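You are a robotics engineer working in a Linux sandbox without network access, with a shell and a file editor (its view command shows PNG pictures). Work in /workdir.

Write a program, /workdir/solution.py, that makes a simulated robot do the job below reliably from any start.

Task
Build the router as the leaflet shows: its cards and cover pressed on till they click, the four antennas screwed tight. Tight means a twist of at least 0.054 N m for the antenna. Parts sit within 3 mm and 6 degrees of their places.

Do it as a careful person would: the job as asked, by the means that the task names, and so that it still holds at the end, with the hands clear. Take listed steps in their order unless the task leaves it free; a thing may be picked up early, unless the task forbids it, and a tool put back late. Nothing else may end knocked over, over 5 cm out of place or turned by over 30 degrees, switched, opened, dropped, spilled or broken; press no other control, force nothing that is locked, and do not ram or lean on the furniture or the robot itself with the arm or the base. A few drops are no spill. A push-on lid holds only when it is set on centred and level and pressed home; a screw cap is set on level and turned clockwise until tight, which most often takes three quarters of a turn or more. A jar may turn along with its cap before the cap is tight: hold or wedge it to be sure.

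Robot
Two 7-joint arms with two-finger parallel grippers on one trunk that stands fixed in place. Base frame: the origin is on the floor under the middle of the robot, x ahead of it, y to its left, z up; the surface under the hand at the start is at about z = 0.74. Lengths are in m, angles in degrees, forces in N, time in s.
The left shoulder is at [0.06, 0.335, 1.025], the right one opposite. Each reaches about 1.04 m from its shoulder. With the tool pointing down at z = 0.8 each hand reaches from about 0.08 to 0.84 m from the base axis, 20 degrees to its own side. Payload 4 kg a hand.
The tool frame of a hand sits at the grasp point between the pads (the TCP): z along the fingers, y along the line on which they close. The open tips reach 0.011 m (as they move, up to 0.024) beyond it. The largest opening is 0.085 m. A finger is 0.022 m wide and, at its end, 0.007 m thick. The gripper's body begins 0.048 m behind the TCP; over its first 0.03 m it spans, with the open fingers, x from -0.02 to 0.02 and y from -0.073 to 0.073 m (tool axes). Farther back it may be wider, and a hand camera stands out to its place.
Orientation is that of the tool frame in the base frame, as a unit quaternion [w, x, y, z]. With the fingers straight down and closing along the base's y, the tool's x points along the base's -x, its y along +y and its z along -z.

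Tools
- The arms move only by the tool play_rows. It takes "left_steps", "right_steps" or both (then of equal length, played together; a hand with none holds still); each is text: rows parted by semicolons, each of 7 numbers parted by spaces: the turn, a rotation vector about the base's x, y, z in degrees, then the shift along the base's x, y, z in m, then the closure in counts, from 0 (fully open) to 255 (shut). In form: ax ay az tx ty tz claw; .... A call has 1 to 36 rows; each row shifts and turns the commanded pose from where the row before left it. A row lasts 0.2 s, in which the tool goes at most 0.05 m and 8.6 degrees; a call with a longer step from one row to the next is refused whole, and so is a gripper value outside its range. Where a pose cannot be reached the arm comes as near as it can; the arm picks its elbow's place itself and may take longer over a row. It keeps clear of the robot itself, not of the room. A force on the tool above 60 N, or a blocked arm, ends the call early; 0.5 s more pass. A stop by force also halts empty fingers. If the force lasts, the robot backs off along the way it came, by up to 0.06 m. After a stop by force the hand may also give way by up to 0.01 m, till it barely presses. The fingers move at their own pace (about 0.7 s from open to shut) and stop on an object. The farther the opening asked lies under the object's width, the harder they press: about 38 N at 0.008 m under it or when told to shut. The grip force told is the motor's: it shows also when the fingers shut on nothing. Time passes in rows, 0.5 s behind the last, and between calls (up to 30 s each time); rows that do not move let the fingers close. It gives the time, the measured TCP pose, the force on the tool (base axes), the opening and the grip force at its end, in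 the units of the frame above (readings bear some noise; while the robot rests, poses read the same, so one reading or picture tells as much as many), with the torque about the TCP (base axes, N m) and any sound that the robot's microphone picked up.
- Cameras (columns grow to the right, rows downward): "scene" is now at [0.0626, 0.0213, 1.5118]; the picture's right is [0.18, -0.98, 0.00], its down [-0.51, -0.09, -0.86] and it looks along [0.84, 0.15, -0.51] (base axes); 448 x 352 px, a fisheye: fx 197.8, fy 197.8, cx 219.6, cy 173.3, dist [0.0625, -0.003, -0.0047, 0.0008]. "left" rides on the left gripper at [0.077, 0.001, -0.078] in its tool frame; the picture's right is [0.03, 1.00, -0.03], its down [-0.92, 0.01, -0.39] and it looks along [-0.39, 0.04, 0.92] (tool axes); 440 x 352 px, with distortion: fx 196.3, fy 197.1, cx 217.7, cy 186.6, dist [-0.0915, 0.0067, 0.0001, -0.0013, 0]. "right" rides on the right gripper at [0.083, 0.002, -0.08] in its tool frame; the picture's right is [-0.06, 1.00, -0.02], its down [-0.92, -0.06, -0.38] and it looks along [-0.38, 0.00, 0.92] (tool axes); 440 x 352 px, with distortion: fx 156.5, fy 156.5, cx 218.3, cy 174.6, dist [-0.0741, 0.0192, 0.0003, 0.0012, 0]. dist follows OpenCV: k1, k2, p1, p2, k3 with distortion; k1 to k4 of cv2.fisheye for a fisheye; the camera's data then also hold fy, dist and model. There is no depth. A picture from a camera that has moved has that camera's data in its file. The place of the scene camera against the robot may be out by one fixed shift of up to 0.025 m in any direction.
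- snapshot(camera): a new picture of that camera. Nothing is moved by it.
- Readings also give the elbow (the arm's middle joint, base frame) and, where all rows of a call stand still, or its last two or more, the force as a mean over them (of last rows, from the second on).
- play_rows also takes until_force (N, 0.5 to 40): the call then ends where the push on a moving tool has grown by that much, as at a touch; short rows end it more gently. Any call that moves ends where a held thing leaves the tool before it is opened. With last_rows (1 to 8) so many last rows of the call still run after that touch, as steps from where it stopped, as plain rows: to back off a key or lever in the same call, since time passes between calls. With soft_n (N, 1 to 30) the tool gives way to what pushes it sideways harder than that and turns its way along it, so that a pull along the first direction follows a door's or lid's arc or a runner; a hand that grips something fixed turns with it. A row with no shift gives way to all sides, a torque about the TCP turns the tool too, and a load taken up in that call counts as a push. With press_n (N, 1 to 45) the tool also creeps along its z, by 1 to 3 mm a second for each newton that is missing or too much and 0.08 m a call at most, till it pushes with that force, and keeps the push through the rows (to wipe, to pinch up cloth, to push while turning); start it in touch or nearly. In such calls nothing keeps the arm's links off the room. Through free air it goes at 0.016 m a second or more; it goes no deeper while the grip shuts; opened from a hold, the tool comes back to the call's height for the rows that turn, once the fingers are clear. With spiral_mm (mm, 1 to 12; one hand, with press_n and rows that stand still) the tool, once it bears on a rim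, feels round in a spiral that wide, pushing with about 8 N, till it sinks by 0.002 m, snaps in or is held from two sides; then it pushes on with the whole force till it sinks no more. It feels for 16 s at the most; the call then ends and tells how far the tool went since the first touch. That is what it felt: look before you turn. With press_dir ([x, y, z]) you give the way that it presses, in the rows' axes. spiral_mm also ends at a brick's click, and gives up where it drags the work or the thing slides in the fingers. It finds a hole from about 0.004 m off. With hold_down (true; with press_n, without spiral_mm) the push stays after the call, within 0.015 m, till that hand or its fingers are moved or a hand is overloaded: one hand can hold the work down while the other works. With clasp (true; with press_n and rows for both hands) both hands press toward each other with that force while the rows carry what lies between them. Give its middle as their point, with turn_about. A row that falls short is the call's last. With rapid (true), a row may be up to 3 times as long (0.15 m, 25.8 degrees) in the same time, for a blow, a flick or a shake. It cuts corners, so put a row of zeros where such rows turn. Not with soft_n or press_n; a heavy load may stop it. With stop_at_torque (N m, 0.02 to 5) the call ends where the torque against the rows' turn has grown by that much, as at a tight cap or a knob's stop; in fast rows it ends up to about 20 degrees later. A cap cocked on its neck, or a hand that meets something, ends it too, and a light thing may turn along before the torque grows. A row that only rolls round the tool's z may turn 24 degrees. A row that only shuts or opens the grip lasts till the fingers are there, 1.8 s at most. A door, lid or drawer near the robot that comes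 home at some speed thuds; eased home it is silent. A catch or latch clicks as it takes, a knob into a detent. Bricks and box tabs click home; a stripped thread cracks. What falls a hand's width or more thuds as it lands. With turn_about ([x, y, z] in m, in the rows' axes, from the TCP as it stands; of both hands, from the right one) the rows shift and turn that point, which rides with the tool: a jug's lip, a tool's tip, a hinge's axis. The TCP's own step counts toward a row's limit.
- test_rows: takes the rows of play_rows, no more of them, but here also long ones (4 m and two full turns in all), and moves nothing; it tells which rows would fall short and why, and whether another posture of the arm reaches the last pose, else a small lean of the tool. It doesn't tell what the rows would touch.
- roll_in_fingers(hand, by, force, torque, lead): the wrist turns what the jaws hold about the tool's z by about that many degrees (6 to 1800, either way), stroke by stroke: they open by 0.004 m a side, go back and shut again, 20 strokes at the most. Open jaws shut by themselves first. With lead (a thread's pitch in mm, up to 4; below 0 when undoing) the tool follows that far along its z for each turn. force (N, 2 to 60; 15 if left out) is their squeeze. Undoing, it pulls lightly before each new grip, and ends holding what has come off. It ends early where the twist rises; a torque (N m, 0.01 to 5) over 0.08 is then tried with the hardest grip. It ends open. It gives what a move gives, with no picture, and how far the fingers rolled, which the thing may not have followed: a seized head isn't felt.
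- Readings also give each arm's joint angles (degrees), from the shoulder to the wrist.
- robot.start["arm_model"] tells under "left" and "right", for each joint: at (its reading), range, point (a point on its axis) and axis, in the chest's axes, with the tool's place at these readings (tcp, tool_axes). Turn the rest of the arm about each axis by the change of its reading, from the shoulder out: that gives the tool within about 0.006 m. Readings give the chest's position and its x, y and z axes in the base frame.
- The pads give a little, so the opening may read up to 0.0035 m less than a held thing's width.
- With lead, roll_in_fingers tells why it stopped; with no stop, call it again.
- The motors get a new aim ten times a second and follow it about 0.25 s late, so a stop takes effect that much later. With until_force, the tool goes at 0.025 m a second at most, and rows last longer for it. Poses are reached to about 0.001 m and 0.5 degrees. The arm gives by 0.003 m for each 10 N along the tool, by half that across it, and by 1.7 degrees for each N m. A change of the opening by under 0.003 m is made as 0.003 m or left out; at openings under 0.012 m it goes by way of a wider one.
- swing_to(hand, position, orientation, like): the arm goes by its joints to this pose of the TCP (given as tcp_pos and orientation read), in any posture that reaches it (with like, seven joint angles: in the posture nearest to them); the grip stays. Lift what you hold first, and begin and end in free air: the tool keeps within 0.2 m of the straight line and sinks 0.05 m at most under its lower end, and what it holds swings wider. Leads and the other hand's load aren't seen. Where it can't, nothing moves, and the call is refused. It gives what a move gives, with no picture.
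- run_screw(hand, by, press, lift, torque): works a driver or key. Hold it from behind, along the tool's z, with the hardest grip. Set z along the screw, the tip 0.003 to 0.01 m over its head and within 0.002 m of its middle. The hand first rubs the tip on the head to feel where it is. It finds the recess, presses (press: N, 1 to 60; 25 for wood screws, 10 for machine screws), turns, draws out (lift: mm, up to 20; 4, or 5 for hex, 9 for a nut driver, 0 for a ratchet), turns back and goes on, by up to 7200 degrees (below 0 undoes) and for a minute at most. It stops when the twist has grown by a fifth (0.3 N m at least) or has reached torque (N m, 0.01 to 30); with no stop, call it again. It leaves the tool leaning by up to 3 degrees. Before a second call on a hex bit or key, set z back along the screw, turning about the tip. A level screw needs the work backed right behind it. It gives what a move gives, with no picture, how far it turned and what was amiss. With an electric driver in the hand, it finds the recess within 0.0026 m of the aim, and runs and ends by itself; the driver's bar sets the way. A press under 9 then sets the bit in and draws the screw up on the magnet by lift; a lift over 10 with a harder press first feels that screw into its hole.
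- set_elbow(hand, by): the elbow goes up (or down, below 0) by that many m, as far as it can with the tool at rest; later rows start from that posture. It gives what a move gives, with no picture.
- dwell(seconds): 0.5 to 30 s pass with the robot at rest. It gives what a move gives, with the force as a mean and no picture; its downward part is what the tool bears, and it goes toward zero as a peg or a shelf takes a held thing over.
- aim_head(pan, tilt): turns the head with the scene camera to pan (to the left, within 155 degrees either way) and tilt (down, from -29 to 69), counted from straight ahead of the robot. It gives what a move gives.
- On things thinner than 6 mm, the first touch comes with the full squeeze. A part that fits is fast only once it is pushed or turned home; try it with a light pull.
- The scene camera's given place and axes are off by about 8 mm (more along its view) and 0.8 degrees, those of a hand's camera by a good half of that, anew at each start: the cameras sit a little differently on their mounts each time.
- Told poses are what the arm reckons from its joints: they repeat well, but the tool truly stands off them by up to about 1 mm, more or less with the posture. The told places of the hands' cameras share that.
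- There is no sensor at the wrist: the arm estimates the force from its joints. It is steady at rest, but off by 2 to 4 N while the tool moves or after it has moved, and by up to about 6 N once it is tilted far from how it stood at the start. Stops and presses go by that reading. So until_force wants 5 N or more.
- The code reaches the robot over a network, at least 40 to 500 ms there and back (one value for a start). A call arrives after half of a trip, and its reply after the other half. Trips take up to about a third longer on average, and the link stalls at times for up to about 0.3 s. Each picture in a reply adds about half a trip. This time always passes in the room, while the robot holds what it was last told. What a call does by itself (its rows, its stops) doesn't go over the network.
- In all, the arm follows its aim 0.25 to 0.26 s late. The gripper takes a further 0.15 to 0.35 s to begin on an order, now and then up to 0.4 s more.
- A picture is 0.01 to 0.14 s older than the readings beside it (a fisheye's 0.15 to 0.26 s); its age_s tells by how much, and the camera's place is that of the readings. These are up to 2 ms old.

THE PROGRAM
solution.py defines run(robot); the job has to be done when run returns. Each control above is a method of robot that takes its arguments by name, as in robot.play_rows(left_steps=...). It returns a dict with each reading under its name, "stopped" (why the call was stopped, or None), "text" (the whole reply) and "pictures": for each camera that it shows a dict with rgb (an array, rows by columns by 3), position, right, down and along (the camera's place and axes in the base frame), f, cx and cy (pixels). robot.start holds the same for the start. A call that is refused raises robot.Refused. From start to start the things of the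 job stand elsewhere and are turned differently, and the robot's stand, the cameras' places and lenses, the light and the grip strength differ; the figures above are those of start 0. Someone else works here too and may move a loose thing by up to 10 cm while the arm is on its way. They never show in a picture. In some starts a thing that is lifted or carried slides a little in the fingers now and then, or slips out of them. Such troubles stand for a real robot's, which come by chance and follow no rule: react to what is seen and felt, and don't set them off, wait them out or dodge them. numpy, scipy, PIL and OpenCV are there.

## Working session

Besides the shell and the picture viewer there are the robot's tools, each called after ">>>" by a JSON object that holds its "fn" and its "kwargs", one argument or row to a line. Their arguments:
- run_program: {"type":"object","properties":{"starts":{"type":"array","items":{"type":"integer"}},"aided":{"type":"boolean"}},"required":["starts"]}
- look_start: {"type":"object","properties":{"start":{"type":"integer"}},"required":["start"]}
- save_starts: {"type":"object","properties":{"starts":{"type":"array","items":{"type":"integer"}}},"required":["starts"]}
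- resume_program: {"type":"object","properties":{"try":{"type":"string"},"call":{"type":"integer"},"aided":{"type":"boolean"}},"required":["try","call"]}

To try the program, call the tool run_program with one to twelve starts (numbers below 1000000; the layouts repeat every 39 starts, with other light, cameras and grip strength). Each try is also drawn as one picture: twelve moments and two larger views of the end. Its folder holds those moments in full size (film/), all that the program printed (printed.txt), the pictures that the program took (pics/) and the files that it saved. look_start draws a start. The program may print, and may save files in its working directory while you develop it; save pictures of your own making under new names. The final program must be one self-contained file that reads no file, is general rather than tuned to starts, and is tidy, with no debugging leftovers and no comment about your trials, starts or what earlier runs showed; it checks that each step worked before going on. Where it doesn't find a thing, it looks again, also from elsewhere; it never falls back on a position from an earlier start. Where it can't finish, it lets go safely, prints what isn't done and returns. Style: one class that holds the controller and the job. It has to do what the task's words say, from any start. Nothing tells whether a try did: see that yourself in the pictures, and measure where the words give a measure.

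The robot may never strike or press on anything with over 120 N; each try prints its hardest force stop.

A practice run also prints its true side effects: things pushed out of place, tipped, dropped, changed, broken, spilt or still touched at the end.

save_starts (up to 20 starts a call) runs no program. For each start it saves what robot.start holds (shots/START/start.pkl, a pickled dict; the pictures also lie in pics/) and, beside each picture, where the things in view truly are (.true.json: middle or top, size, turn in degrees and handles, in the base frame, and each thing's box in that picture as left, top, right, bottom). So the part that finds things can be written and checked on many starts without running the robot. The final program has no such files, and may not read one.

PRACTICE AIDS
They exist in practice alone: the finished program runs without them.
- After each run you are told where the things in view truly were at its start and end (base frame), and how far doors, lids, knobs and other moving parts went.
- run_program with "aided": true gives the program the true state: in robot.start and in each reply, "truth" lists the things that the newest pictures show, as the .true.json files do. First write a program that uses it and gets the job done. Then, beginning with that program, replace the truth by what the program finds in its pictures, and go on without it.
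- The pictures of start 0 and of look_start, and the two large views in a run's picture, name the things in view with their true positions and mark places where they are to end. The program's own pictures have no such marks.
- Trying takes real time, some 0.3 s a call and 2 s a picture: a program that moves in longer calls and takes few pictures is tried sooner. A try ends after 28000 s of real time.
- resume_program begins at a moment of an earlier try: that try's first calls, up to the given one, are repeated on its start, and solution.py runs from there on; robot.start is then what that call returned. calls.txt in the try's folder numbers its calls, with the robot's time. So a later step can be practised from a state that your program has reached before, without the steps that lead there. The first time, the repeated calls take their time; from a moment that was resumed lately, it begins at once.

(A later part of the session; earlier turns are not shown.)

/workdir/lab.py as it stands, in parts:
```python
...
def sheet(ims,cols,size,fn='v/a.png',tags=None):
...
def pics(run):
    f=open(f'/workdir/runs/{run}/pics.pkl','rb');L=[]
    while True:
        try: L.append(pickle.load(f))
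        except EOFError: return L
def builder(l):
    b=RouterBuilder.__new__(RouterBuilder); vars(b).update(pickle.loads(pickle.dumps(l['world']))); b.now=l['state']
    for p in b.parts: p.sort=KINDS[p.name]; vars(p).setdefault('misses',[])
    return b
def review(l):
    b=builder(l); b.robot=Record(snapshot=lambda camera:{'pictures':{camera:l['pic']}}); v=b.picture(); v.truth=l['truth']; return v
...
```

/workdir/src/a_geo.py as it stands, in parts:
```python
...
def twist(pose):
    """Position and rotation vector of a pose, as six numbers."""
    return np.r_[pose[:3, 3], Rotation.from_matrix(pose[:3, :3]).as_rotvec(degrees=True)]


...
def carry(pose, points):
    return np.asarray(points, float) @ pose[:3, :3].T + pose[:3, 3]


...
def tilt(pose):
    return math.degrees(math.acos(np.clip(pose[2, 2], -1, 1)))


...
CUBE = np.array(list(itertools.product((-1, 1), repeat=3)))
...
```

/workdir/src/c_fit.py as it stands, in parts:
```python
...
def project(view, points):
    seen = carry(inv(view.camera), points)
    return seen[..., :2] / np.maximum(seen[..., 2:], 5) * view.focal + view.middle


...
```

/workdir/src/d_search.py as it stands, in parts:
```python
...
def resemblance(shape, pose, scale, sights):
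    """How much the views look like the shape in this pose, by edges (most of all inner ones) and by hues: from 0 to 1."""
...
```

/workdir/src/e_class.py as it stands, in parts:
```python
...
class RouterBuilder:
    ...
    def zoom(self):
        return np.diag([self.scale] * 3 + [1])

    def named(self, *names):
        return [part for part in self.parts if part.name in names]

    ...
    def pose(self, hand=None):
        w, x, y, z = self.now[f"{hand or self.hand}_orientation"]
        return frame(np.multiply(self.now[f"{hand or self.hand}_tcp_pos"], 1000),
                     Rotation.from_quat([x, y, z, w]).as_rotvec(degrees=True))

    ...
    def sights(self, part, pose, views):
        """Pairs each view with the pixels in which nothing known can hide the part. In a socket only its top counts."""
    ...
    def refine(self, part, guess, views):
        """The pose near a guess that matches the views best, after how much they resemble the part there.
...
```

```bash
cd /workdir && cat mk.sh ed.py dev_log.py lab.py; cat t32.py sm.py lg2.sh; ls runs | tail -20; df -h /workdir | tail -1; nproc
```

```text
#!/bin/bash
# mk.sh [extra python line or file]
cd /workdir; cat src/*.py dev_log.py > solution.py
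if [ -f "$1" ]; then cat "$1" >> solution.py; else echo "$1" >> solution.py; fi
python -c "import solution"; python chk.py
import re,sys
def sub(old,new,fn='src/e_class.py',n=1):
    s=open(fn).read(); assert s.count(old)==n,(s.count(old),old[:60]); open(fn,'w').write(s.replace(old,new))
def meth(new,fn='src/e_class.py',after=None):
    """replace (or add after) each method/function in text"""
    s=open(fn).read(); new=new.strip('\n'); ind=re.match(' *',new).group()
    for part in re.split(r'\n\n+(?=%sdef )'%ind,new):
        name=re.match(r' *def (\w+)',part).group(1)
        def find(name): return re.search(r'^%sdef %s\(.*?(?=\n\n+%s\S|\n\n\n|\n*\Z)'%(ind,name,ind),s,re.S|re.M)
        m=find(name)
        if m: s=s[:m.start()]+part+s[m.end():]
        else: m=find(after); s=s[:m.end()]+('\n\n' if ind else '\n\n\n')+part+s[m.end():]
        after=name
    open(fn,'w').write(s)
def drop(name,fn='src/e_class.py',ind='    '):
    s=open(fn).read(); m=re.search(r'\n\n+%sdef %s\(.*?(?=\n\n+%s\S|\n\n\n|\n*\Z)'%(ind,name,ind),s,re.S); open(fn,'w').write(s[:m.start()]+s[m.end():])

# ======== dev only
import pickle, time, os, traceback
np.set_printoptions(suppress=True, linewidth=250, precision=2)
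TN={'shell':'router shell','main board':'main board','blue card':'blue radio card','red card':'red radio card','yellow card':'yellow radio card','small heat sink':'small heat sink','copper heat sink':'copper heat sink','fan':'cooling fan','light guide':'light guide','battery':'backup battery','cover':'router cover','antenna':'antenna'}
class Spy:
    def __init__(s, robot):
        s.r=robot; s.start=robot.start; s.Refused=robot.Refused; s.n=0; s.np=0; s.truth=[]; s.t=0
        s.out=open('moves.txt','w',buffering=1); s.pics=open('pics.pkl','wb'); s.b=None; s.t0=time.time()
    def say(s,*a): print('[%d p%d t%.0f]'%(s.n,s.np,s.t),*a,file=s.out)
    def __getattr__(s,name):
        def f(**k):
            r=getattr(s.r,name)(**k); s.n+=1; s.t=r.get('time_s',s.t); b=s.b
            if name=='snapshot':
                s.truth=r.get('truth') or []
                pickle.dump(dict(cam=k['camera'],tag=str(s.np),pic=r['pictures'][k['camera']],truth=s.truth,state={k:v for k,v in b.now.items() if k not in('pictures','truth','arm_model')},world=s.world()),s.pics); s.pics.flush(); s.np+=1
            else:
                h=b.hand; opt={a:v for a,v in k.items() if 'steps' not in a and name!='swing_to'}
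                ex={a:v for a,v in r.items() if not a.startswith(('left_','right_','chest','head','time_s','text','pictures','truth','stopped')) and 'joints allow' not in a}
                if opt or ex or r['stopped'] or name=='swing_to': s.say('   ',name[:5],h[0],opt,(r['stopped'] or '')[:90],ex,'F',r[h+'_ft_force'],'M',r[h+'_moment'],np.round(np.array(r[h+'_tcp_pos'])*1000,1),'w',r[h+'_gripper_width'],r[h+'_grip_force'])
            return r
        return f
    def world(s): return {k:v for k,v in vars(s.b).items() if k not in('robot','now')}
def terr(b,part,pose):
    T=[t for t in b.robot.truth if t['name']==TN[part.name]]
    if pose is None or not T: return ''
    c=carry(pose,UP*part.sort.size[2]*b.scale/2); t=min(T,key=lambda t:norm(np.array(t['centre'])*1000-c))
    return 'err %s yaw %.1f tilt %.1f/%s'%((c-np.array(t['centre'])*1000).round(1),math.remainder(heading(pose[:,0])-t['yaw'],min(part.sort.repeat,90)),tilt(pose),t.get('tilt'))
def wrap(name,show):
    f=getattr(RouterBuilder,name,None)
    if f is None: return
    def g(b,*a,**k):
        pre=(b.load.part.pose if name=='check_load' else b.named(a[0].sort.base)[0].pose if name=='check_base' else None)
        r=f(b,*a,**k)
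        try: b.robot.say(name,*show(b,r,pre,*a))
        except Exception: b.robot.say(name,'logfail',traceback.format_exc()[-200:])
        return r
    setattr(RouterBuilder,name,g)
def hshow(h): return '%s cost %.1f w %.0f open %.0f lean %.0f'%(h.hand,h.cost,h.grip.width,h.opening,(180-tilt(h.pose@h.grip.tool))*np.sign((h.pose@h.grip.tool)[2,0]+1e-3))
wrap('refine',lambda b,r,pre,p,g,v:(p.name,'%.2f'%r[0],len(v),r[1][:3,3].round(),terr(b,p,r[1])))
wrap('pick_out',lambda b,r,pre,p,*a:(p.name,'%.2f'%r[0]))
wrap('calibrate',lambda b,r,pre,h,*a:(h,round(b.scale,4),twist(b.arm.mount),terr(b,b.shell,b.shell.pose)))
wrap('sits',lambda b,r,pre,p:(p.name,r,(inv(b.seat(p))@p.pose)[:3,3],round(tilt(p.pose),1),round(math.remainder(heading((inv(b.seat(p))@p.pose)[:,0]),p.sort.repeat),1)))
wrap('plan',lambda b,r,pre,p:(p.name,*((hshow(r.first),'->',hshow(r.last),'cramped'*int(r.cramped),r.seating) if r.cost<1e9 else ())))
wrap('height',lambda b,r,pre,p:(round((r-b.shell.pose[2,3])/b.scale,2),[t['yaw'] for t in b.robot.truth if t['name']=='antenna' and norm(np.array(t['centre'][:2])*1000-p.pose[:2,3])<9],terr(b,p,placed(p.pose,[*p.pose[:2,3],r]))))
wrap('lower',lambda b,r,pre,*a:(r,))
wrap('check_load',lambda b,r,pre,*a:(twist(inv(pre@b.load.tool)@b.pose()),r,'pre',terr(b,b.load.part,pre),'post',terr(b,b.load.part,b.load.part.pose)))
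wrap('check_base',lambda b,r,pre,p,v:(twist(inv(pre)@b.named(p.sort.base)[0].pose)[[0,1,5]],terr(b,b.named(p.sort.base)[0],b.named(p.sort.base)[0].pose)))
wrap('line_up',lambda b,r,pre,g,*a:(step_between(g,b.pose()),))
wrap('feel',lambda b,r,pre,g,*a:(step_between(g,b.pose()),))
wrap('take',lambda b,r,pre,p,*a:(p.name,r,round(b.width(),1),np.round(b.now[b.hand+'_joint angles'])))
wrap('press',lambda b,r,pre,p:(p.name,r))
wrap('screw',lambda b,r,pre,p:(p.name,r))
wrap('strokes',lambda b,r,pre,p:(r[0],len(r[1]),round(180-tilt(r[1][0]))))
_inst=RouterBuilder.install
def _install(b,part):
    s=b.robot; s.say('=== install',part.name,'wall %.0f'%(time.time()-s.t0))
    pickle.dump(s.world(),open('state_%d.pkl'%s.n,'wb'))
    if part.name in STOP_AT: raise RuntimeError('dev stop')
    if not GO_ON: return _inst(b,part)
    try: _inst(b,part)
    except Exception:
        s.say('FAILED',traceback.format_exc()[-500:]); print(part.name,'FAILED',traceback.format_exc()[-70:].strip()); part.done=True
        if b.load: b.let_go(60,40)
RouterBuilder.install=_install
def resume(robot,fn):
    s=Spy(robot); b=s.b=RouterBuilder.__new__(RouterBuilder); vars(b).update(pickle.loads(fn) if isinstance(fn,bytes) else pickle.load(open(fn,'rb'))); b.robot=s
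    for p in b.parts: p.sort=KINDS[p.name]; vars(p).setdefault('misses',[])
    b.now=robot.dwell(seconds=0.5)
    return b
def run(robot):
    s=Spy(robot); s.b=RouterBuilder(s)
    try: s.b.build()
    except Exception: s.say('CRASH',traceback.format_exc()); print(traceback.format_exc()[-150:])
    print('wall %.0f sim %.0f pics %d'%(time.time()-s.t0,s.t,s.np))
STOP_AT=(); GO_ON=False
DROP=0; DROP_ONLY=None
_put=RouterBuilder.put
def _put2(b,part,hold,seating):
    rng=np.random.default_rng(int(b.robot.t*1000))
    if seating and b.holding() and not hasattr(part,'dropped') and (not DROP_ONLY or part.name in DROP_ONLY):
        part.dropped=rng.random()<DROP
        if part.dropped:
            path=b.path(raised(hold.pose@b.load.tool,part.sort.depth+12)); k=max(int(rng.integers(len(path)))-2,0)
            if k: b.play(path[:k])
            b.arm.opening=min(b.load.width+20,85); b.play(path[k:k+3]); b.robot.say('DROP',k,len(path))
    return _put(b,part,hold,seating)
RouterBuilder.put=_put2
import os
os.environ['OMP_NUM_THREADS']=os.environ['OPENBLAS_NUM_THREADS']='1'
import pickle,glob,time,sys
for _f in sorted(glob.glob('/workdir/src/*.py')): exec(compile(open(_f).read(),_f,'exec'))
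cv2.setNumThreads(1)
np.set_printoptions(suppress=True,linewidth=220,precision=2)
STARTS=list(range(13))+[14]
def load(s): return pickle.load(open(glob.glob(f'/workdir/runs/01[01]_start{s}/log.pkl')[0],'rb'))
def toolpose(st,h):
    w,x,y,z=st[h+'_orientation']; return frame(np.array(st[h+'_tcp_pos'])*1000,Rotation.from_quat([x,y,z,w]).as_rotvec(degrees=True))
def mkview(l,mount=np.eye(4),soft=0.7,mask=True):
    v=straighten(l['pic']); h=l['cam']; v.camera=v.told@mount; v.softness=soft; v.tool=toolpose(l['state'],h); v.hand=h
    v.opening=max(0,l['state'][h+'_gripper_width']*1000); v.truth=l['truth']; v.tag=l['tag']
    if mask: v.clear&=1-cv2.dilate(shadow(v,v.tool@gripper(v.opening)[:-1]),np.ones((3,3)))
    return v
def tpose(t): return frame(np.array(t['centre'])*1000-[0,0,t['size'][2]*500])@spin(t['yaw'])
def alltruth(L,name): return [t for l in L for t in l['truth'] or [] if name in t['name']]
def tscale(L):
    a=b=0
    for n,sz in (('teal',(880,340)),('shell',(250,160)),('cover',(250,136))):
        for t in alltruth(L,n)[:1]:
            a+=np.dot(sz,t['size'][:2])*1000;b+=np.dot(sz,sz)
    return a/b
def save(fn,im): cv2.imwrite(fn,np.clip(im,0,255).astype(np.uint8)[:,:,::-1])
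def sheet(ims,cols,size,fn='v/a.png',tags=None):
    out=[]
    for i,im in enumerate(ims):
        k=min(size[0]/im.shape[1],size[1]/im.shape[0]); im=cv2.resize(np.float32(im),(int(im.shape[1]*k),int(im.shape[0]*k)),interpolation=cv2.INTER_CUBIC if k>1 else cv2.INTER_AREA)
        z=np.zeros((size[1]+2,size[0]+2,3),np.uint8); z[:im.shape[0],:im.shape[1]]=np.clip(im if im.ndim==3 else im[...,None],0,255)
        if tags: cv2.putText(z,str(tags[i]),(2,13),0,0.45,(0,0,0),3);cv2.putText(z,str(tags[i]),(2,13),0,0.45,(255,255,0),1)
        out.append(z)
    while len(out)%cols: out.append(out[0]*0)
    save(fn,np.vstack([np.hstack(out[i:i+cols]) for i in range(0,len(out),cols)]))
def trio(m): return np.hstack([m.rgb,(m.rgb-m.rest)*(0.5+0.5*m.usable[...,None]),128+2*m.rest*m.usable[...,None]])
def cost(m): return float((np.log1p((m.rest**2).sum(2)/300)*m.usable).sum()) if m else 0
def tune(make,p,keys,obs,steps):
    def c(p):
        m=make(p); return sum(cost(compare(v,cl,m,inv(v.camera)@P,s,0.3)) for v,cl,P,s in obs)
    for st in steps:
        for k in keys:
            a=[c({**p,k:p[k]+i*st}) for i in (-1,0,1)]; cur=a[0]+a[2]-2*a[1]
            p[k]+=st*float(np.clip((a[0]-a[2])/2/cur,-1.5,1.5) if cur>0 else np.argmin(a)-1)
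        print({k:round(p[k],1) for k in keys},round(a[1]),flush=True)
    return p
def calib(): return pickle.load(open('/workdir/cal.pkl','rb'))[0]
def target(v,name):
    T=[t for t in v.truth if name in t['name']]
    return min(T,key=lambda t:norm(project(v,np.array(t['centre'])*1000)-v.middle+[0,25])) if T else None
TN={'shell':'router shell','main board':'main board','blue card':'blue radio card','red card':'red radio card','yellow card':'yellow radio card','small heat sink':'small heat sink','copper heat sink':'copper heat sink','fan':'cooling fan','light guide':'light guide','battery':'backup battery','cover':'router cover','antenna':'antenna'}
def matcolour(v,S):
    pic,ok=plan_view(v,S@frame((0,-38,0)),390,140,6,v.clear)
    return np.median(pic[ok>0],axis=0)
def whiteratio(L,c,h):
    R=[]
    for l in L:
        if l['tag']=='cal' and l['cam']==h:
            v=mkview(l,c[h][1]); pic,ok=plan_view(v,c[h][0]@frame((0,0,18)),110,70,4,v.clear); R.append(np.percentile(pic[ok>0],75,axis=0)/matcolour(v,c[h][0]))
    return np.median(R,axis=0)
def pics(run):
    f=open(f'/workdir/runs/{run}/pics.pkl','rb');L=[]
    while True:
        try: L.append(pickle.load(f))
        except EOFError: return L
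def builder(l):
    b=RouterBuilder.__new__(RouterBuilder); vars(b).update(pickle.loads(pickle.dumps(l['world']))); b.now=l['state']
    for p in b.parts: p.sort=KINDS[p.name]; vars(p).setdefault('misses',[])
    return b
def review(l):
    b=builder(l); b.robot=Record(snapshot=lambda camera:{'pictures':{camera:l['pic']}}); v=b.picture(); v.truth=l['truth']; return v
def near(l,name,pose):
    T=[t for t in l['truth'] if t['name']==TN[name]]
    return min(T,key=lambda t:norm(np.array(t['centre'])*1000-pose[:3,3])) if T else None
import re
def refines(run,nv=3):
    L=pics(run)
    for line in open(f'/workdir/runs/{run}/moves.txt'):
        m=re.match(r'\[\d+ p(\d+) t\d+\] refine ([a-z ]+) ([\d.]+) %d \[(.*?)\]'%nv,line)
        if m:
            n=int(m[1]); b=builder(L[n-1]); pos=np.array(m[4].split(),float)
            ps=[p for p in b.named(m[2]) if p.pose is not None]
            if ps: yield n,b,min(ps,key=lambda p:norm(p.pose[:3,3]-pos)),[review(l) for l in L[n-nv:n]],L[n-1]
def seated(run,nv=2):
    L=pics(run)
    for line in open(f'/workdir/runs/{run}/moves.txt'):
        m=re.match(r'\[\d+ p(\d+) t\d+\] sits ([a-z ]+) (True|False) \[(.*?)\]',line)
        if m and norm(np.array(m[4].split(),float))<20:
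            n=int(m[1]); b=builder(L[n-1]); p=[p for p in b.named(m[2]) if p.seat and not p.done][0]
            yield n,b,p,[review(l) for l in L[n-nv:n]],L[n-1]
# after each drop: truth and what was found
from lab import *
def drops(run):
    lines=open(f'runs/{run}/moves.txt').read().split('\n')
    for i,line in enumerate(lines):
        if '=== install' in line: name=line.split('install ')[1].split(' wall')[0]
        if '] DROP' in line or 'left the tool' in line: yield name,int(re.match(r'\[\d+ p(\d+)',line)[1]),lines[i+1:]
if __name__=='__main__':
  for run in sys.argv[1:]:
    run=run.split('/')[-1]; L=pics(run)
    for name,n,rest in drops(run):
        if n+3>len(L): continue
        b=builder(L[n]); p=[p for p in b.named(name) if p.seat and not p.done]
        if not p: continue
        p=p[0]; T=[t for l in L[n:n+3] for t in l['truth'] if t['name']==TN[name] and all(q is p or q.pose is None or norm(b.middle(q)-np.array(t['centre'])*1000)>8 for q in b.named(name))]
        o='%s %-5s p%d guess %s'%(run[9:],name[:5],n,carry(inv(b.mat),b.middle(p))[:2].astype(int))
        if T: o+=' true %s t%s y%d'%(carry(inv(b.mat),np.array(T[0]['centre'])*1000).round().astype(int),T[0]['tilt'],T[0]['yaw'])
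        ev=[]
        for l in rest:
            if '] plan' in l: ev.append('noplan' if 'cost' not in l else 'c'+re.search(r'cost ([\d.]+)',l)[1]); k=int(re.match(r'\[\d+ p(\d+)',l)[1]); break
            if 'pick_out '+name in l: ev.append(l.split()[-1])
        q=builder(L[min(k,len(L)-1)]).parts[[x is p for x in b.parts].index(True)]
        if T and q.pose is not None: o+=' got e%.0f t%.0f'%(norm(b.middle(q)-np.array(T[0]['centre'])*1000),tilt(q.pose))
        print(o,*ev[:2],ev[-1] if len(ev)>2 else '')
# one line per part: compact story
import re,sys
def nums(s): return [float(x) for x in re.findall(r'-?\d+\.?\d*(?:e-?\d+)?',s)]
def short(o):
    if not ALL: o=re.sub(r' (f|sp|h)-?[\d.]+|(?<=ok)\(.*?\)','',o)
    o=re.sub(r'\?{4,}',lambda m:'?%d'%len(m[0]),o)
    return re.sub(r'( [^()]{3,30}?)\1{2,}',lambda m:m[1]+'*%d'%(len(m[0])//len(m[1])),o)[:200]
ALL='-a' in sys.argv
for r in sys.argv[1+ALL:]:
    print('#',r.split('/')[-1]); out='';held=False
    for l in open(r+'/moves.txt'):
        m=re.match(r'\[(\d+) p(\d+) t(\d+)\] +(.*)',l)
        if not m: continue
        t=m[4]; br=re.findall(r'\[(.*?)\]',t)
        if t.startswith('==='):
            if out and (ALL or re.search('[?]|NO|no|SLIP|STOP|FAIL|rest|DROP',out)): print(short(out))
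            out=' %s@%s '%(t.split()[2][:4],m[1])
        elif not out: continue
        elif t.startswith('plan'): out+='noplan ' if 'cost' not in t else t.split(' cost')[0].split()[-1][0].upper()+('' if t.endswith('True') else 'rest')+' '
        elif t.startswith('take'): held=' True' in t; out+='' if held else 'notake '
        elif t.startswith('check_load'):
            v=nums(br[0]); out+='ld%.1f,%.1f '%(v[0],v[1]) if max(map(abs,v[:2]))>1 else ''
        elif t.startswith('feel') and held: out+='f%.1f '%nums(br[0])[2]; held=False
        elif 'spiral' in t: out+='sp%s '%('%.1f'%(1000*nums(br[1])[2]) if 'went' in t else '')
        elif t.startswith('sits'):
            v=nums(br[0]); w=t.split()
            if abs(v[0])+abs(v[1])<30: out+='%s(%.1f %.1f %.1f/%s) '%('ok' if 'True' in t else 'NO',*v,w[-2]) if 'True' not in t or v[2] or max(map(abs,v))>1 else 'ok '
        elif t.startswith('height'): out+='h%.1f '%nums(t)[0]
        elif t.startswith('DROP'): out+='DROP '
        elif t.startswith('pick_out'): out=out.rstrip()+'? '
        elif t.startswith(('press','screw')): out+='' if 'True' in t else 'NOT-FAST '
        elif t.startswith(('FAILED','CRASH')): out+='FAILED '
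        if 'heard' in t: out+=re.search(r"'heard': '(.*?)'",t)[1][:12]+(re.search(r"'press_n': (\d+)",t) or [0,''])[1]+' '
        if 'left the tool' in t: out+='SLIP '
        if re.search('blocked|above 60|could not',t): out+='STOP '
    print(short(out))
#!/bin/bash
# lg2.sh run fromPic toPic : compact log
awk -v a=$2 -v b=$3 '/^\[/{p=substr($2,2)+0; if(p>=a&&p<=b)print}' runs/$1/moves.txt | grep -v "until_force\|line_up\|check_base\|swing\|sits.*False\|refine [a-z ]* 0.[0-4]" | sed -E 's/ t[0-9]+\]//; s/  +/ /g; s/stopped in row.*F \[/F [/; s/check_load.*post/load/; s/(small heat sink|light guide|antenna) //; s/ yaw [-0-9.]+//' | awk '!/refine/||!s[$2]++' | cut -c1-${4:-120}
015_start1
015_start14
015_start3
015_start5
015_start8
017_start8
018_start13
018_start14
018_start15
018_start16
018_start17
018_start18
018_start3
018_start8
019_start13
019_start19
019_start2
019_start4
019_start54
019_start6
/dev/vda        252G  7.2G   75G   9% /
2
```

View /workdir/start0/pics/000_scene.png

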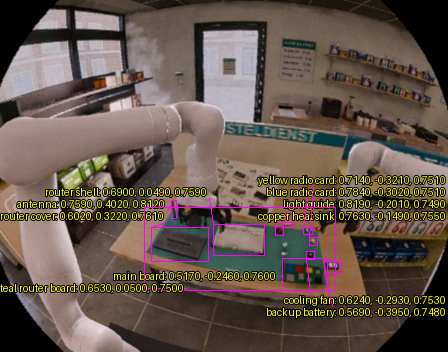

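```bash
cd /workdir && python sm.py runs/019_*; python t32.py runs/019_*; cat fin.py t14.py tplan.py chk.py
```

```text
# 019_start13
 main@65? R ok 
 smal@195 R DROP? R ok 
 smal@244 R DROP? R ok 
 copp@296 R ld2.1,0.0? ok 
 ligh@326 R DROP? R ok 
 batt@374 R DROP?4 R ok 
 fan@434 R DROP? R ok 
 ante@527 L DROP? R notake R notake?*6? noplan? noplan FAILED 
 ante@627 L DROP?5 noplan??? noplan?*463 R notake?? L notake? L notake??? R notake FAILED 
 ante@1032 L DROP? Lrest R? Lrest notake? Lrest notake? noplan?*3? noplan?? Lrest notake FAILED 
 ante@1179 L ok 
# 019_start19
 main@64 R DROP? NO(16.6 -5.1 9.9/3.4) R? ok 
 red@146 R ok NOT-FAST L ok snap 
 smal@253 R DROP?5 noplan?*4?? noplan?15 noplan? noplan?? noplan? noplan FAILED 
 smal@382 R DROP? NO(20.1 4.8 4.1/1.3) R ok 
 copp@426? R ok 
 ligh@456 R DROP?? Lrest Lrest L ld-2.1,0.0 ok 
 smal@629?? noplan?? noplan? Lrest?33 noplan?*4? noplan? noplan?149 FAILED 
 cove@1010? R ok NOT-FAST R ok NOT-FAST R ok snap30 
 ante@1426 L DROP? L ok 
# 019_start2
 main@64 R DROP NO(9.5 -2.9 7.8/0.2) R ok 
 red@159 R ok NOT-FAST R ok snap 
 yell@225 R DROP? NO(-0.1 -0.0 1.8/177.7) noplan NO(-0.2 -0.1 1.6/177.9) noplan NO(-0.2 -0.0 1.4/179.0) noplan? R ok snap38 
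 smal@308 R DROP? R ok 
 smal@356 R DROP? NO(0.1 -0.1 1.6/170.9) noplan NO(0.1 -0.2 2.0/169.7) noplan NO(0.0 -0.2 1.4/170.7) noplan? NO(0.0 -0.2 1.7/170.2) noplan?? Rrest notake?? noplan?*3? R notake FAILED 
 copp@462 R DROP? R ok 
 ligh@511 R DROP?5 noplan? noplan??? Lrest notake? Lrest notake?? noplan?*421 Rrest notake FAILED 
 batt@689 R DROP? R ok 
 fan@750 R DROP? R ok 
 ligh@805? Rrest notake? noplan? noplan?? noplan?*39 Rrest notake?? NO(-1.3 2.8 2.1/165.1) noplan? NO(1.7 5.9 -6.5/171.2) noplan? NO(-1.7 5.9 -5.7/172.6) noplan FAILED 
 smal@907?? R notake? noplan?56 Rrest?14 noplan? noplan?? NO(-0.3 -0.4 1.3/178.2) noplan?? Rrest notake?? NO(-0.5 -0.5 1.6/175.4) noplan? NO(-0.3 -0.5 1.4/177.9) noplan? NO(-0.3 -0.5 1.3/177.5) noplan
 cove@1148? R DROP? R ok snap30 
 ante@1198 R DROP?18 R ok 
 ante@1543 L DROP? Rrest L SLIP? NO(-20.3 -8.2 8.5/103.1) Lrest R?19 L notake?? R notake*3? R notake FAILED 
# 019_start4
 main@65 R DROP? R ok 
 yell@193 R DROP? R ok snap30 
 smal@249 R DROP? R ok 
 smal@298 R DROP? R ok 
 copp@350 R SLIP FAILED 
 ligh@367 R DROP? Rrest Rrest R ok 
 ante@862 L ok 
# 019_start54
 main@64 R DROP? R ok 
 red@153 R DROP? NO(-0.3 0.3 0.4/177.3) noplan NO(-0.3 0.2 -0.1/176.6) noplan NO(-0.3 0.2 0.1/177.7) noplan? NO(-0.3 0.2 0.4/177.3) noplan? NO(-0.4 0.2 0.2/177.0) noplan? NO(-0.2 0.1 0.9/177.7) noplan
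 yell@261? L DROP?? L ok snap30 
 smal@342 R SLIP FAILED 
 ligh@391 R DROP? noplan?*5?? noplan?*3? Rrest notake FAILED 
 ligh@585? Rrest? Lrest? L ok 
 smal@665? L ld-3.6,0.0 NO(-1.9 -2.3 2.1/2.2) L ok 
 cove@731 L DROP?4 L ok snap38 
 ante@788?? L ok 
 ante@903?? Lrest? noplan Lrest FAILED 
 ante@939? noplan?*558 R notake?54 Lrest notake? Lrest notake?? noplan?39 L notake FAILED 
 ante@1403 L DROP? Lrest FAILED thud 
# 019_start6
 main@65 R DROP NO(1.4 -1.6 3.9/2.5) R ok 
 blue@113 R DROP?? R ok snap22 
 red@168 L ok NOT-FAST L ok snap 
 yell@237 R DROP? R ok snap38 
 smal@325 R DROP? R ok 
 copp@373 R DROP? R ok 
 batt@459 R DROP ok 
 fan@487 R DROP? R ok 
 ante@576 R DROP? R ok 
 ante@903 L ok 
13 small p66 guess [229 -37] true [307 -58   8] t0 y-131 got e1 t0 0.70 c0.8 
13 small p81 guess [119 -25] true [182 -22   8] t0 y70 got e1 t0 0.86 c0.7 
13 light p104 guess [312  74] true [339  88  11] t0 y167 got e1 t0 0.85 c1.3 
13 batte p116 guess [95 -5] true [144   7  10] t0 y93 got e1 t0 0.52 0.63 c2.0
13 fan   p133 guess [378  25] true [413  35   7] t0 y28 got e1 t0 0.68 c0.9 
13 anten p159 guess [54 67] true [ 56 108   7] t90 y5 got e1 t90 0.83 c12.0 
13 anten p203 guess [31 69] true [58 92  7] t90 y6 got e1 t87 0.51 0.07 noplan
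13 anten p335 guess [-108   65] true [-123  106    7] t90 y-147 got e1 t90 0.80 c20.3 
19 main  p34 guess [-23  -4] true [ -8 -11  29] t3 y-81 got e2 t3 0.82 c0.7 
19 small p78 guess [47 11] true [42 13 25] t88 y73 got e95 t164 0.42 0.41 noplan
19 small p137 guess [  4 -33] true [ 23 -29  23] t0 y-92 got e2 t1 0.77 c0.7 
19 light p157 guess [155  53] true [169  83   5] t90 y118 got e1 t90 0.65 0.65 c12.2
19 anten p446 guess [-313   54] true [-350   52   71] t0 y-120 got e2 t0 0.79 c0.5 
2 main  p34 guess [-22  -5] true [-14  -6  26] t0 y-93 got e2 t0 c0.7 
2 yello p72 guess [41 27] true [102  50  28] t0 y-76 got e104 t178 0.89 noplan 
2 small p99 guess [ 154 -149] true [ 174 -180    8] t0 y-99 got e2 t0 0.65 c0.7 
2 small p114 guess [70 -3] true [134  20   8] t0 y89 got e141 t171 0.69 noplan 
2 coppe p159 guess [-12  -5] true [77 27 29] t9 y69 got e1 t8 0.81 c1.1 
2 light p174 guess [224 137] true [222 161  -2] t90 y94 got e2 t90 0.41 0.45 noplan
2 batte p246 guess [370  25] true [410  30  10] t0 y-120 got e1 t0 0.83 c1.9 
2 fan   p261 guess [339 -32] true [391 -31   7] t0 y-23 got e1 t0 0.70 c0.8 
2 cover p437 guess [210 -28] true [218 -28  30] t7 y-92 got e1 t7 0.60 c1.1 
2 anten p449 guess [-157   53] true [-175   24   69] t33 y-82 got e1 t33 0.28 0.07 c0.8
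2 anten p519 guess [-196   50] true [-214   69   16] t98 y31 got e2 t99 0.74 c10.7 
2 anten p531 guess [-90  65] true [-156  107   14] t103 y115 got e2 t103 0.77 c11.8 
4 main  p34 guess [ 290 -133] true [ 319 -146   15] t4 y-87 got e1 t4 0.82 c0.7 
4 yello p65 guess [225  -6] true [284 -13   5] t0 y-44 got e1 t0 0.79 c0.9 
4 small p80 guess [202  87] true [234 103   8] t0 y113 got e1 t0 0.81 c1.0 
4 small p95 guess [70 -1] true [137  27   8] t0 y-95 got e1 t4 0.78 c1.3 
4 light p114 guess [259  57] true [271  77   5] t90 y108 got e1 t90 0.69 c9.3 
54 main  p34 guess [ 35 -26] true [ 71 -44  30] t0 y-50 got e1 t1 0.78 c0.9 
54 red c p57 guess [-3 27] true [92 25 22] t23 y-25 got e133 t177 0.87 noplan 
54 yello p98 guess [274   9] true [304   1   4] t0 y-133 got e2 t0 0.57 0.61 c1.8
54 light p133 guess [-24 -64] true [  4 -24  19] t90 y102 got e1 t88 0.70 noplan 
54 cover p234 guess [-192  -77] true [-213  -39   26] t10 y-127 got e2 t9 0.53 0.52 c0.9
54 anten p500 guess [-91  67] true [-57 186  -2] t90 y2 got e3 t90 0.68 c21.7 
6 main  p34 guess [-20  -5] true [-21  -5  21] t3 y-85 got e1 t2 c0.7 
6 blue  p46 guess [ 77 -19] true [140 -34   5] t0 y51 got e1 t0 0.59 0.62 c6.1
6 yello p77 guess [230  -8] true [300 -18   5] t0 y-58 got e1 t0 0.87 c0.8 
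6 small p100 guess [ 76 -46] true [164 -66   7] t0 y-120 got e1 t0 0.65 c0.7 
6 coppe p115 guess [115   7] true [166  16   9] t0 y79 got e1 t0 0.84 c0.9 
6 batte p138 guess [88 -3] true [88 -5 21] t2 y-85 got e3 t0 c0.8 
6 fan   p145 guess [110 -20] true [170 -11   6] t0 y-23 got e1 t0 0.70 c0.9 
6 anten p171 guess [-106   53] true [-185   51   65] t0 y-93 got e1 t0 0.79 c1.5 
# true offsets of the parts from their seats, from the last truth seen
from lab import *
for r in sys.argv[1:]:
    L=pics(r.split('/')[-1]); sc=tscale(L); last={}; S=None
    for l in L:
        sh=[t for t in l['truth'] if t['name']=='router shell']
        if sh: S=tpose(sh[0]); S[2,3]=sh[0]['centre'][2]*1000-13*sc; S=placed(builder(l).shell.pose,S[:3,3]) if builder(l).shell.pose is not None else S
        for t in l["truth"] if S is not None else []:
            for n,k in KINDS.items():
                if TN[n]==t['name'] and n!='shell':
                    c=carry(inv(S),np.array(t['centre'])*1000-UP*k.size[2]*sc/2)/sc
                    for i,seat in enumerate(k.seats):
                        e=c-seat-np.array([*BAY,FLOOR])*(k.base=='main board')
                        if norm(e[:2])<25 or len(k.seats)==1: last[n,i]='%s %.0f,%.0f,%.1f%s'%(n[:4],*e,'/%d'%t['tilt'] if t['tilt'] else '')
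    print(r[-7:],' | '.join(last[k] for k in sorted(last)).replace('-0,','0,'))
# t14.py run:pic:x,y,z(shell frame):half ...  crops around a place in the shell
from lab import *
ims=[];tags=[];C={}
for a in sys.argv[1:]:
    r,ps,pt,h=a.split(':'); L=C[r]=C.get(r) or pics(r)
    for n in map(int,ps.split(',')):
        b=builder(L[n]); v=review(L[n]); w=pt[0]=='w'; P=np.array(pt.strip('w').split(','),float); P=P if w else carry(b.shell.pose@b.zoom,P)
        c=project(v,P); k=int(float(h)*v.focal/carry(inv(v.camera),P)[2])
        im=cv2.getRectSubPix(v.rgb,(2*k,2*k),tuple(c)); ims.append(im/np.percentile(im,98)*240); tags.append(r[-7:]+' %d'%n)
sheet(ims,4,(380,380),'v/a.png',tags)
from lab import *
from t1 import truth
from multiprocessing import Pool
def world(s):
    st=pickle.load(open(f'shots/{s}/start.pkl','rb'))
    b=RouterBuilder(Record(start=st)); T=truth(s)
    if s in STARTS: T=[t for l in load(s) for t in l['truth'] or []]+T
    sh=[t for t in T if t['name']=='router shell']
    if not sh: return None
    b.scale=sh[0]['size'][0]*4
    for p in b.parts:
        for t in T:
            if t['name']==TN[p.name] and all(q.pose is None or norm((q.pose-tpose(t))[:3,3])>10 for q in b.named(p.name)): p.pose=tpose(t);break
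    b.mat=b.shell.pose
    for a in b.arms.values(): a.aim=a.home
    return b
def job(s):
    b=world(s)
    if b is None: return f'{s} -'
    out=f'{s:2d} {b.mat[:2,3].round()} ';t0=time.time()
    for n in INSIDE+['cover','antenna']:
        for seat in KINDS[n].seats:
            c=[p for p in b.named(n) if not p.done and p.pose is not None]
            if not c: out+=' ?';continue
            p=min(c,key=lambda p:norm((p.pose-b.mat)[:2,3]));p.seat=seat;out+=' '+n[:3]+':'
            for k in range(4):
                R=b.plan(p); r=(R.first,R.last,R.seating)
                if R.cramped: out+='CRAMP'
                if R.cost>1e9: out+='NONE';break
                t=r[0].pose@r[0].grip.tool
                out+='%s%.0f/%.0f(%.0f)'%(r[0].hand[0].upper(),(180-tilt(t))*np.sign(t[2,0]+1e-3),r[0].grip.width,r[0].cost+r[1].cost)
                p.pose=r[1].pose
                if r[2]: break
            p.pose=b.seat(p);p.done=True
            if n=='antenna':
                h,P=b.strokes(p); out+='%s%d@%.0f'%(h[0],len(P),180-tilt(P[0]))
    return out+' %.0fs'%(time.time()-t0)
if __name__=='__main__':
  with Pool(2) as pool: print('\n'.join(pool.map(job,range(20))))
# static check: argument counts of calls, unknown names and attributes, unused things
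import ast,builtins,glob,inspect
src=''.join(open(f).read() for f in sorted(glob.glob('src/*.py'))); G={}; exec(src,G); T=ast.parse(src); C=G['RouterBuilder']
stored={n.attr for n in ast.walk(T) if isinstance(n,ast.Attribute) and isinstance(n.ctx,ast.Store)}
for n in ast.walk(T):
    if isinstance(n,ast.Attribute) and isinstance(n.value,ast.Name) and n.value.id=='self' and not hasattr(C,n.attr) and n.attr not in stored: print('unknown self.',n.attr,n.lineno)
    if isinstance(n,ast.Call) and not any(isinstance(a,ast.Starred) for a in n.args):
        f=None;k=0
        if isinstance(n.func,ast.Name): f=G.get(n.func.id)
        elif isinstance(n.func,ast.Attribute) and isinstance(n.func.value,ast.Name) and n.func.value.id=='self': f=getattr(C,n.func.attr,None);k=not isinstance(C.__dict__.get(n.func.attr),staticmethod)
        if inspect.isfunction(f):
            try: inspect.signature(f).bind(*[0]*(len(n.args)+k),**{w.arg:0 for w in n.keywords if w.arg})
            except TypeError as e: print('call',ast.unparse(n.func),n.lineno,e)
for f in [n for top in T.body for n in ([top] if isinstance(top,ast.FunctionDef) else top.body if isinstance(top,ast.ClassDef) else []) if isinstance(n,ast.FunctionDef)]:
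    loc={n.id for n in ast.walk(f) if isinstance(n,ast.Name) and isinstance(n.ctx,ast.Store)}|{n.arg for n in ast.walk(f) if isinstance(n,ast.arg)}|{n.name for n in ast.walk(f) if isinstance(n,(ast.FunctionDef,ast.ExceptHandler)) and n is not f and n.name}
    use={n.id for n in ast.walk(f) if isinstance(n,ast.Name) and isinstance(n.ctx,ast.Load)}
    for x in use-loc-set(G)-set(dir(builtins)): print('undefined',x,f.name)
    for x in loc-use-{'_','self'}: print('unused local',x,f.name)
use={n.id for n in ast.walk(T) if isinstance(n,ast.Name) and isinstance(n.ctx,ast.Load)}|{n.attr for n in ast.walk(T) if isinstance(n,ast.Attribute) and isinstance(n.ctx,ast.Load)}
un=[x for x in [*G,*vars(C),*stored] if x not in use and not x.startswith('__') and x!='run']
if un: print('unused',un)
```

```bash
cd /workdir && rm -f cand.pkl; cat > t33.py <<'E'
# replay the last look of each take
from lab import *
def takes(run):
    L=pics(run); lines=open(f'runs/{run}/moves.txt').read().split('\n')
    for i,line in enumerate(lines):
        m=re.match(r'\[\d+ p(\d+) t\d+\] refine ([a-z ]+) ([\d.]+) 4 \[(.*?)\](.*)',line)
        if m:
            n=int(m[1]); b=builder(L[n-1]); pos=np.array(m[4].split(),float)
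            p=min([p for p in b.named(m[2]) if p.pose is not None],key=lambda p:norm(p.pose[:3,3]-pos))
            yield n,b,p,L[n-4:n],m,'] take' in lines[i+1]
if __name__=='__main__':
  for run in sys.argv[1:]:
    run=run.split('/')[-1]
    for n,b,p,ls,m,quit in takes(run):
        if not quit and tilt(p.pose)<30: continue
        V=[review(l) for l in ls]; s,pose=b.refine(p,p.pose,V)
        print(run[9:],n,p.name[:5],'QUIT'*quit,'%.2f'%s,['%.2f'%resemblance(p.sort.shape,pose,b.scale,[x]) for x in b.sights(p,pose,V)],twist(inv(p.pose)@pose).round(1),m[5].split('yaw')[0],round(tilt(pose)))
E
python t33.py runs/019_start{13,2,54,19,4}
```

```text
13 166 anten QUIT 0.80 ['0.79', '0.83', '0.78', '0.79'] [ -0.   -0.1   0.   -0.1   0.  -15. ]  err [-0.6 -0.4 -0.5]  90
13 170 anten QUIT 0.68 ['0.80', '0.79', '0.82', '0.78'] [ -0.1  -0.2   0.   -0.1   0.  -15. ]  err [-0.7  0.  -0.5]  90
13 174 anten QUIT 0.57 ['0.80', '0.80', '0.78', '0.79'] [ -0.1  -0.4   0.   -0.2   0.  -15. ]  err [-0.8 -0.1 -0.5]  90
13 178 anten QUIT 0.49 ['0.80', '0.78', '0.81', '0.80'] [ -0.1  -0.3   0.2  -0.2   0.  -15. ]  err [-0.7 -0.  -0.5]  90
13 182 anten QUIT 0.42 ['0.81', '0.82', '0.80', '0.80'] [ -0.1  -0.2  -0.   -0.2   0.  -15. ]  err [-0.7 -0.  -0.5]  90
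13 186 anten QUIT 0.36 ['0.80', '0.83', '0.80', '0.80'] [ -0.1  -0.3   0.1  -0.2   0.  -15. ]  err [-0.7 -0.1 -0.5]  90
13 190 anten QUIT 0.30 ['0.80', '0.81', '0.80', '0.79'] [ -0.1  -0.3   0.1  -0.1   0.  -15. ]  err [-0.6 -0.  -0.5]  90
13 303 anten QUIT 0.48 ['0.01', '0.89', '0.93', '0.09'] [ 6.5 -1.2  0.   0.  -0.  -0. ]  err [-412.8  -15.8   -8.6]  0
13 331 anten QUIT 0.48 ['0.00', '0.92', '0.94', '0.06'] [ 0.6 -0.  -0.   0.  -0.  -0. ]  err [-418.9  -23.2   -8.6]  0
13 342 anten  0.71 ['0.76', '0.73', '0.77', '0.60'] [-0.   0.1  0.2  0.   0.  15. ]  err [-0.7 -0.5 -0.5]  90
13 346 anten  0.76 ['0.82', '0.81', '0.80', '0.61'] [ 0.  -0.4 -0.1 -0.1  0.  -0. ]  err [-0.8  0.3 -0.5]  90
13 355 anten QUIT 0.63 ['0.77', '0.78', '0.78', '0.49'] [-0.   0.1  0.2  0.   0.  30. ]  err [-1.  -0.2 -0.4]  90
13 359 anten QUIT 0.53 ['0.77', '0.75', '0.75', '0.47'] [ 0.  -0.   0.1 -0.  -0.  30. ]  err [-0.9 -0.1 -0.4]  90
13 384 anten QUIT 0.45 ['0.76', '0.77', '0.75', '0.48'] [-0.   0.   0.2 -0.  -0.  30. ]  err [-1.  -0.4 -0.4]  90
2 136 small  0.45 ['0.71', '0.67', '0.46', '0.74'] [-0.1  0.2 -0.  -0.   3.2 -0.7]   166
2 155 small QUIT 0.00 ['0.00', '0.00', '0.00', '0.00'] [ 0.  0.  0. -0.  0.  0.]   3
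2 195 light  0.47 ['0.65', '0.49', '0.42', '0.55'] [ 0.3 -0.1  0.  -0.  -0.   0.2]  err [ 9.1 91.9  4.1]  180
2 199 light  0.40 ['0.59', '0.51', '0.41', '0.56'] [-0.2 -0.2  0.  -0.   0.   0.1]  err [ 8.9 92.2  4.1]  180
2 242 light QUIT 0.43 ['0.73', '0.70', '0.30', '0.18'] [ 1.5 -0.1  0.   0.   0.  -0.2]  err [ 20.9 246.1   4.1]  180
2 279 light QUIT 0.29 ['0.53', '0.58', '0.28', '0.15'] [ 0.4  1.   0.  -0.   0.   2. ]  err [ 30.6 248.7   4.1]  180
2 311 light  0.41 ['0.56', '0.67', '0.52', '0.56'] [ 2.1 -0.3 -0.   0.  -0.   0.1]  err [-157.5  112.3   11.8]  180
2 330 small QUIT 0.00 ['0.00', '0.00', '0.00', '0.00'] [ 0.  0.  0. -0. -0. -0.]   9
2 409 small  0.40 ['0.80', '0.63', '0.52', '0.77'] [-0.   0.4  0.2  0.1 -0.2  0.1]   166
2 477 anten  0.76 ['0.87', '0.75', '0.60', '0.81'] [-0.4 -0.1  0.1 -0.2  0.2 -0. ]  err [-0.4  0.6 -0.6]  33
2 526 anten  0.71 ['0.73', '0.78', '0.73', '0.58'] [-0.3  0.1  0.1  0.1 -0.1 -0. ]  err [-1.5 -1.  -1.3]  99
2 530 anten  0.74 ['0.85', '0.80', '0.81', '0.52'] [-0.  -0.1  0.2 -0.1 -0.   0. ]  err [-1.1  0.6 -0.6]  90
2 538 anten  0.75 ['0.76', '0.80', '0.67', '0.79'] [-0.3  0.1  0.4 -0.  -0.  -0. ]  err [-1.5  0.4 -1. ]  103
2 542 anten  0.77 ['0.76', '0.85', '0.80', '0.68'] [ 0.  -0.3 -0.1 -0.1  0.  -0. ]  err [-1.2  0.8 -0.6]  90
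2 572 anten QUIT 0.49 ['0.03', '0.93', '0.93', '0.09'] [ 0.8  0.2 -0.  -0.  -0.   0. ]  err [-397.8  -77.8  -26. ]  0
2 585 anten QUIT 0.71 ['0.96', '0.94', '0.96', '0.00'] [ 0.   0.2  6.6  0.7  0.  -0. ]  err [-525.1 -198.4  -87.3]  90
2 589 anten QUIT 0.53 ['0.27', '0.92', '0.92', '0.00'] [ 0.  -0.8 20.7 -0.1  0.  -0. ]  err [-522.1 -169.3  -87.3]  90
2 593 anten QUIT 0.52 ['0.24', '0.93', '0.92', '0.00'] [ 0.  -0.   8.8  0.6  0.  -0. ]  err [-522.2 -172.   -87.3]  90
54 173 light  0.40 ['0.59', '0.53', '0.47', '0.69'] [-0.4 -1.   4.1 -0.   0.9  0.4]  err [  29.3 -114.1  -13.5]  179
54 201 light  0.64 ['0.68', '0.69', '0.66', '0.54'] [ 0.1  0.   0.  -0.1  0.   0.2]  err [-0.5 -0.6 -1. ]  90
54 205 light  0.64 ['0.77', '0.68', '0.69', '0.43'] [-0.1  0.1 -0.  -0.   0.  -0. ]  err [-0.8 -0.   0.6]  180
54 209 light  0.52 ['0.82', '0.45', '0.45', '0.35'] [ 0.   0.1  0.2 -0.1  0.   0. ]  err [-2.  -0.4  0.4]  90
54 364 anten QUIT 0.23 ['0.29', '0.04', '0.10', '0.05'] [ 0.6 -0.  -0.6  0.  -0.6  0. ]  err [-175.6  -48.1   35.8]  91
54 434 anten  0.49 ['0.59', '0.40', '0.15', '0.81'] [ 0.  -0.1  3.8  0.   0.  -0. ]  err [101.9 248.7  -7.7]  90
54 438 anten QUIT 0.50 ['0.61', '0.46', '0.12', '0.81'] [ 0.  -0.2  9.5 -0.2  0.  -0. ]  err [133.4 251.6  -7.7]  90
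54 496 anten QUIT 0.23 ['0.33', '0.26', '0.49', '0.22'] [-0.4  0.1  0.3 -0.   1.2  0. ]  err [-152.8   22.8  -51.4]  82
54 507 anten  0.72 ['0.83', '0.80', '0.77', '0.81'] [ -0.   -0.   -0.1   0.    0.  -15. ]  err [-2.5 -0.1  0.3]  90
19 164 light  0.58 ['0.74', '0.63', '0.59', '0.37'] [-0.1 -0.   0.   0.   0.   0. ]  err [ 0.5 -0.7 -0.9]  90
19 168 light  0.71 ['0.71', '0.71', '0.67', '0.76'] [-0.1  0.   0.2  0.  -0.2  0. ]  err [ 1.5 -0.2 -0.9]  90
4 118 light  0.67 ['0.76', '0.68', '0.62', '0.62'] [ 0.1 -0.   0.3  0.   0.1  0. ]  err [-0.9 -0.4 -0.6]  90
4 122 light  0.66 ['0.82', '0.72', '0.62', '0.48'] [-0.1  0.  -0.   0.  -0.1 -0. ]  err [-0.1 -0.4 -0.6]  90
```

```bash
cd /workdir && grep -h "refine antenna.* 4 " runs/019_start2/moves.txt | tail -4 | cut -c1-80; grep -h "refine antenna.* 4 " runs/019_start13/moves.txt | sed -n 8,9p | cut -c1-80; cat > t34.py <<'E'
# t34.py run:pic[:name] ... whole pictures with the believed boxes
from lab import *
ims=[];tags=[];C={}
for a in sys.argv[1:]:
    r,ps,*nm=a.split(':'); L=C[r]=C.get(r) or pics(r)
    for n in map(int,ps.split(',')):
        b=builder(L[n]); v=review(L[n]); im=np.clip(v.rgb/np.percentile(v.rgb,98)*240,0,255).astype(np.uint8).copy()
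        for p in b.parts:
            if p.pose is not None and nm and nm[0] in p.name:
                cv2.polylines(im,[cv2.convexHull(project(v,carry(p.pose@b.zoom@p.sort.box,CUBE*1.2)).astype(np.int32))],True,(255,0,255),1)
        ims.append(im); tags.append(r[-7:]+' %d'%n)
sheet(ims,3,(500,400),'v/a.png',tags)
E
python t34.py 019_start2:570,582,584,175:antenna 019_start13:301:antenna 019_start19:79:small
```

```text
[1756 p572 t4919] refine antenna 0.49 4 [ 297. -220.  735.] err [-397.8  -77.8  
[1826 p585 t5112] refine antenna 0.71 4 [ 171. -213.  742.] err [-525.1 -198.4  
[1850 p589 t5171] refine antenna 0.53 4 [ 173. -244.  742.] err [-522.1 -169.3  
[1874 p593 t5232] refine antenna 0.52 4 [ 172. -246.  742.] err [-522.2 -172.   
[609 p190 t1183] refine antenna 0.30 4 [774. -26. 764.] err [-0.6 -0.  -0.5] yaw
[637 p203 t1238] refine antenna 0.80 4 [734. 212. 757.] err [-1.1  0.1 -0.6] yaw
```

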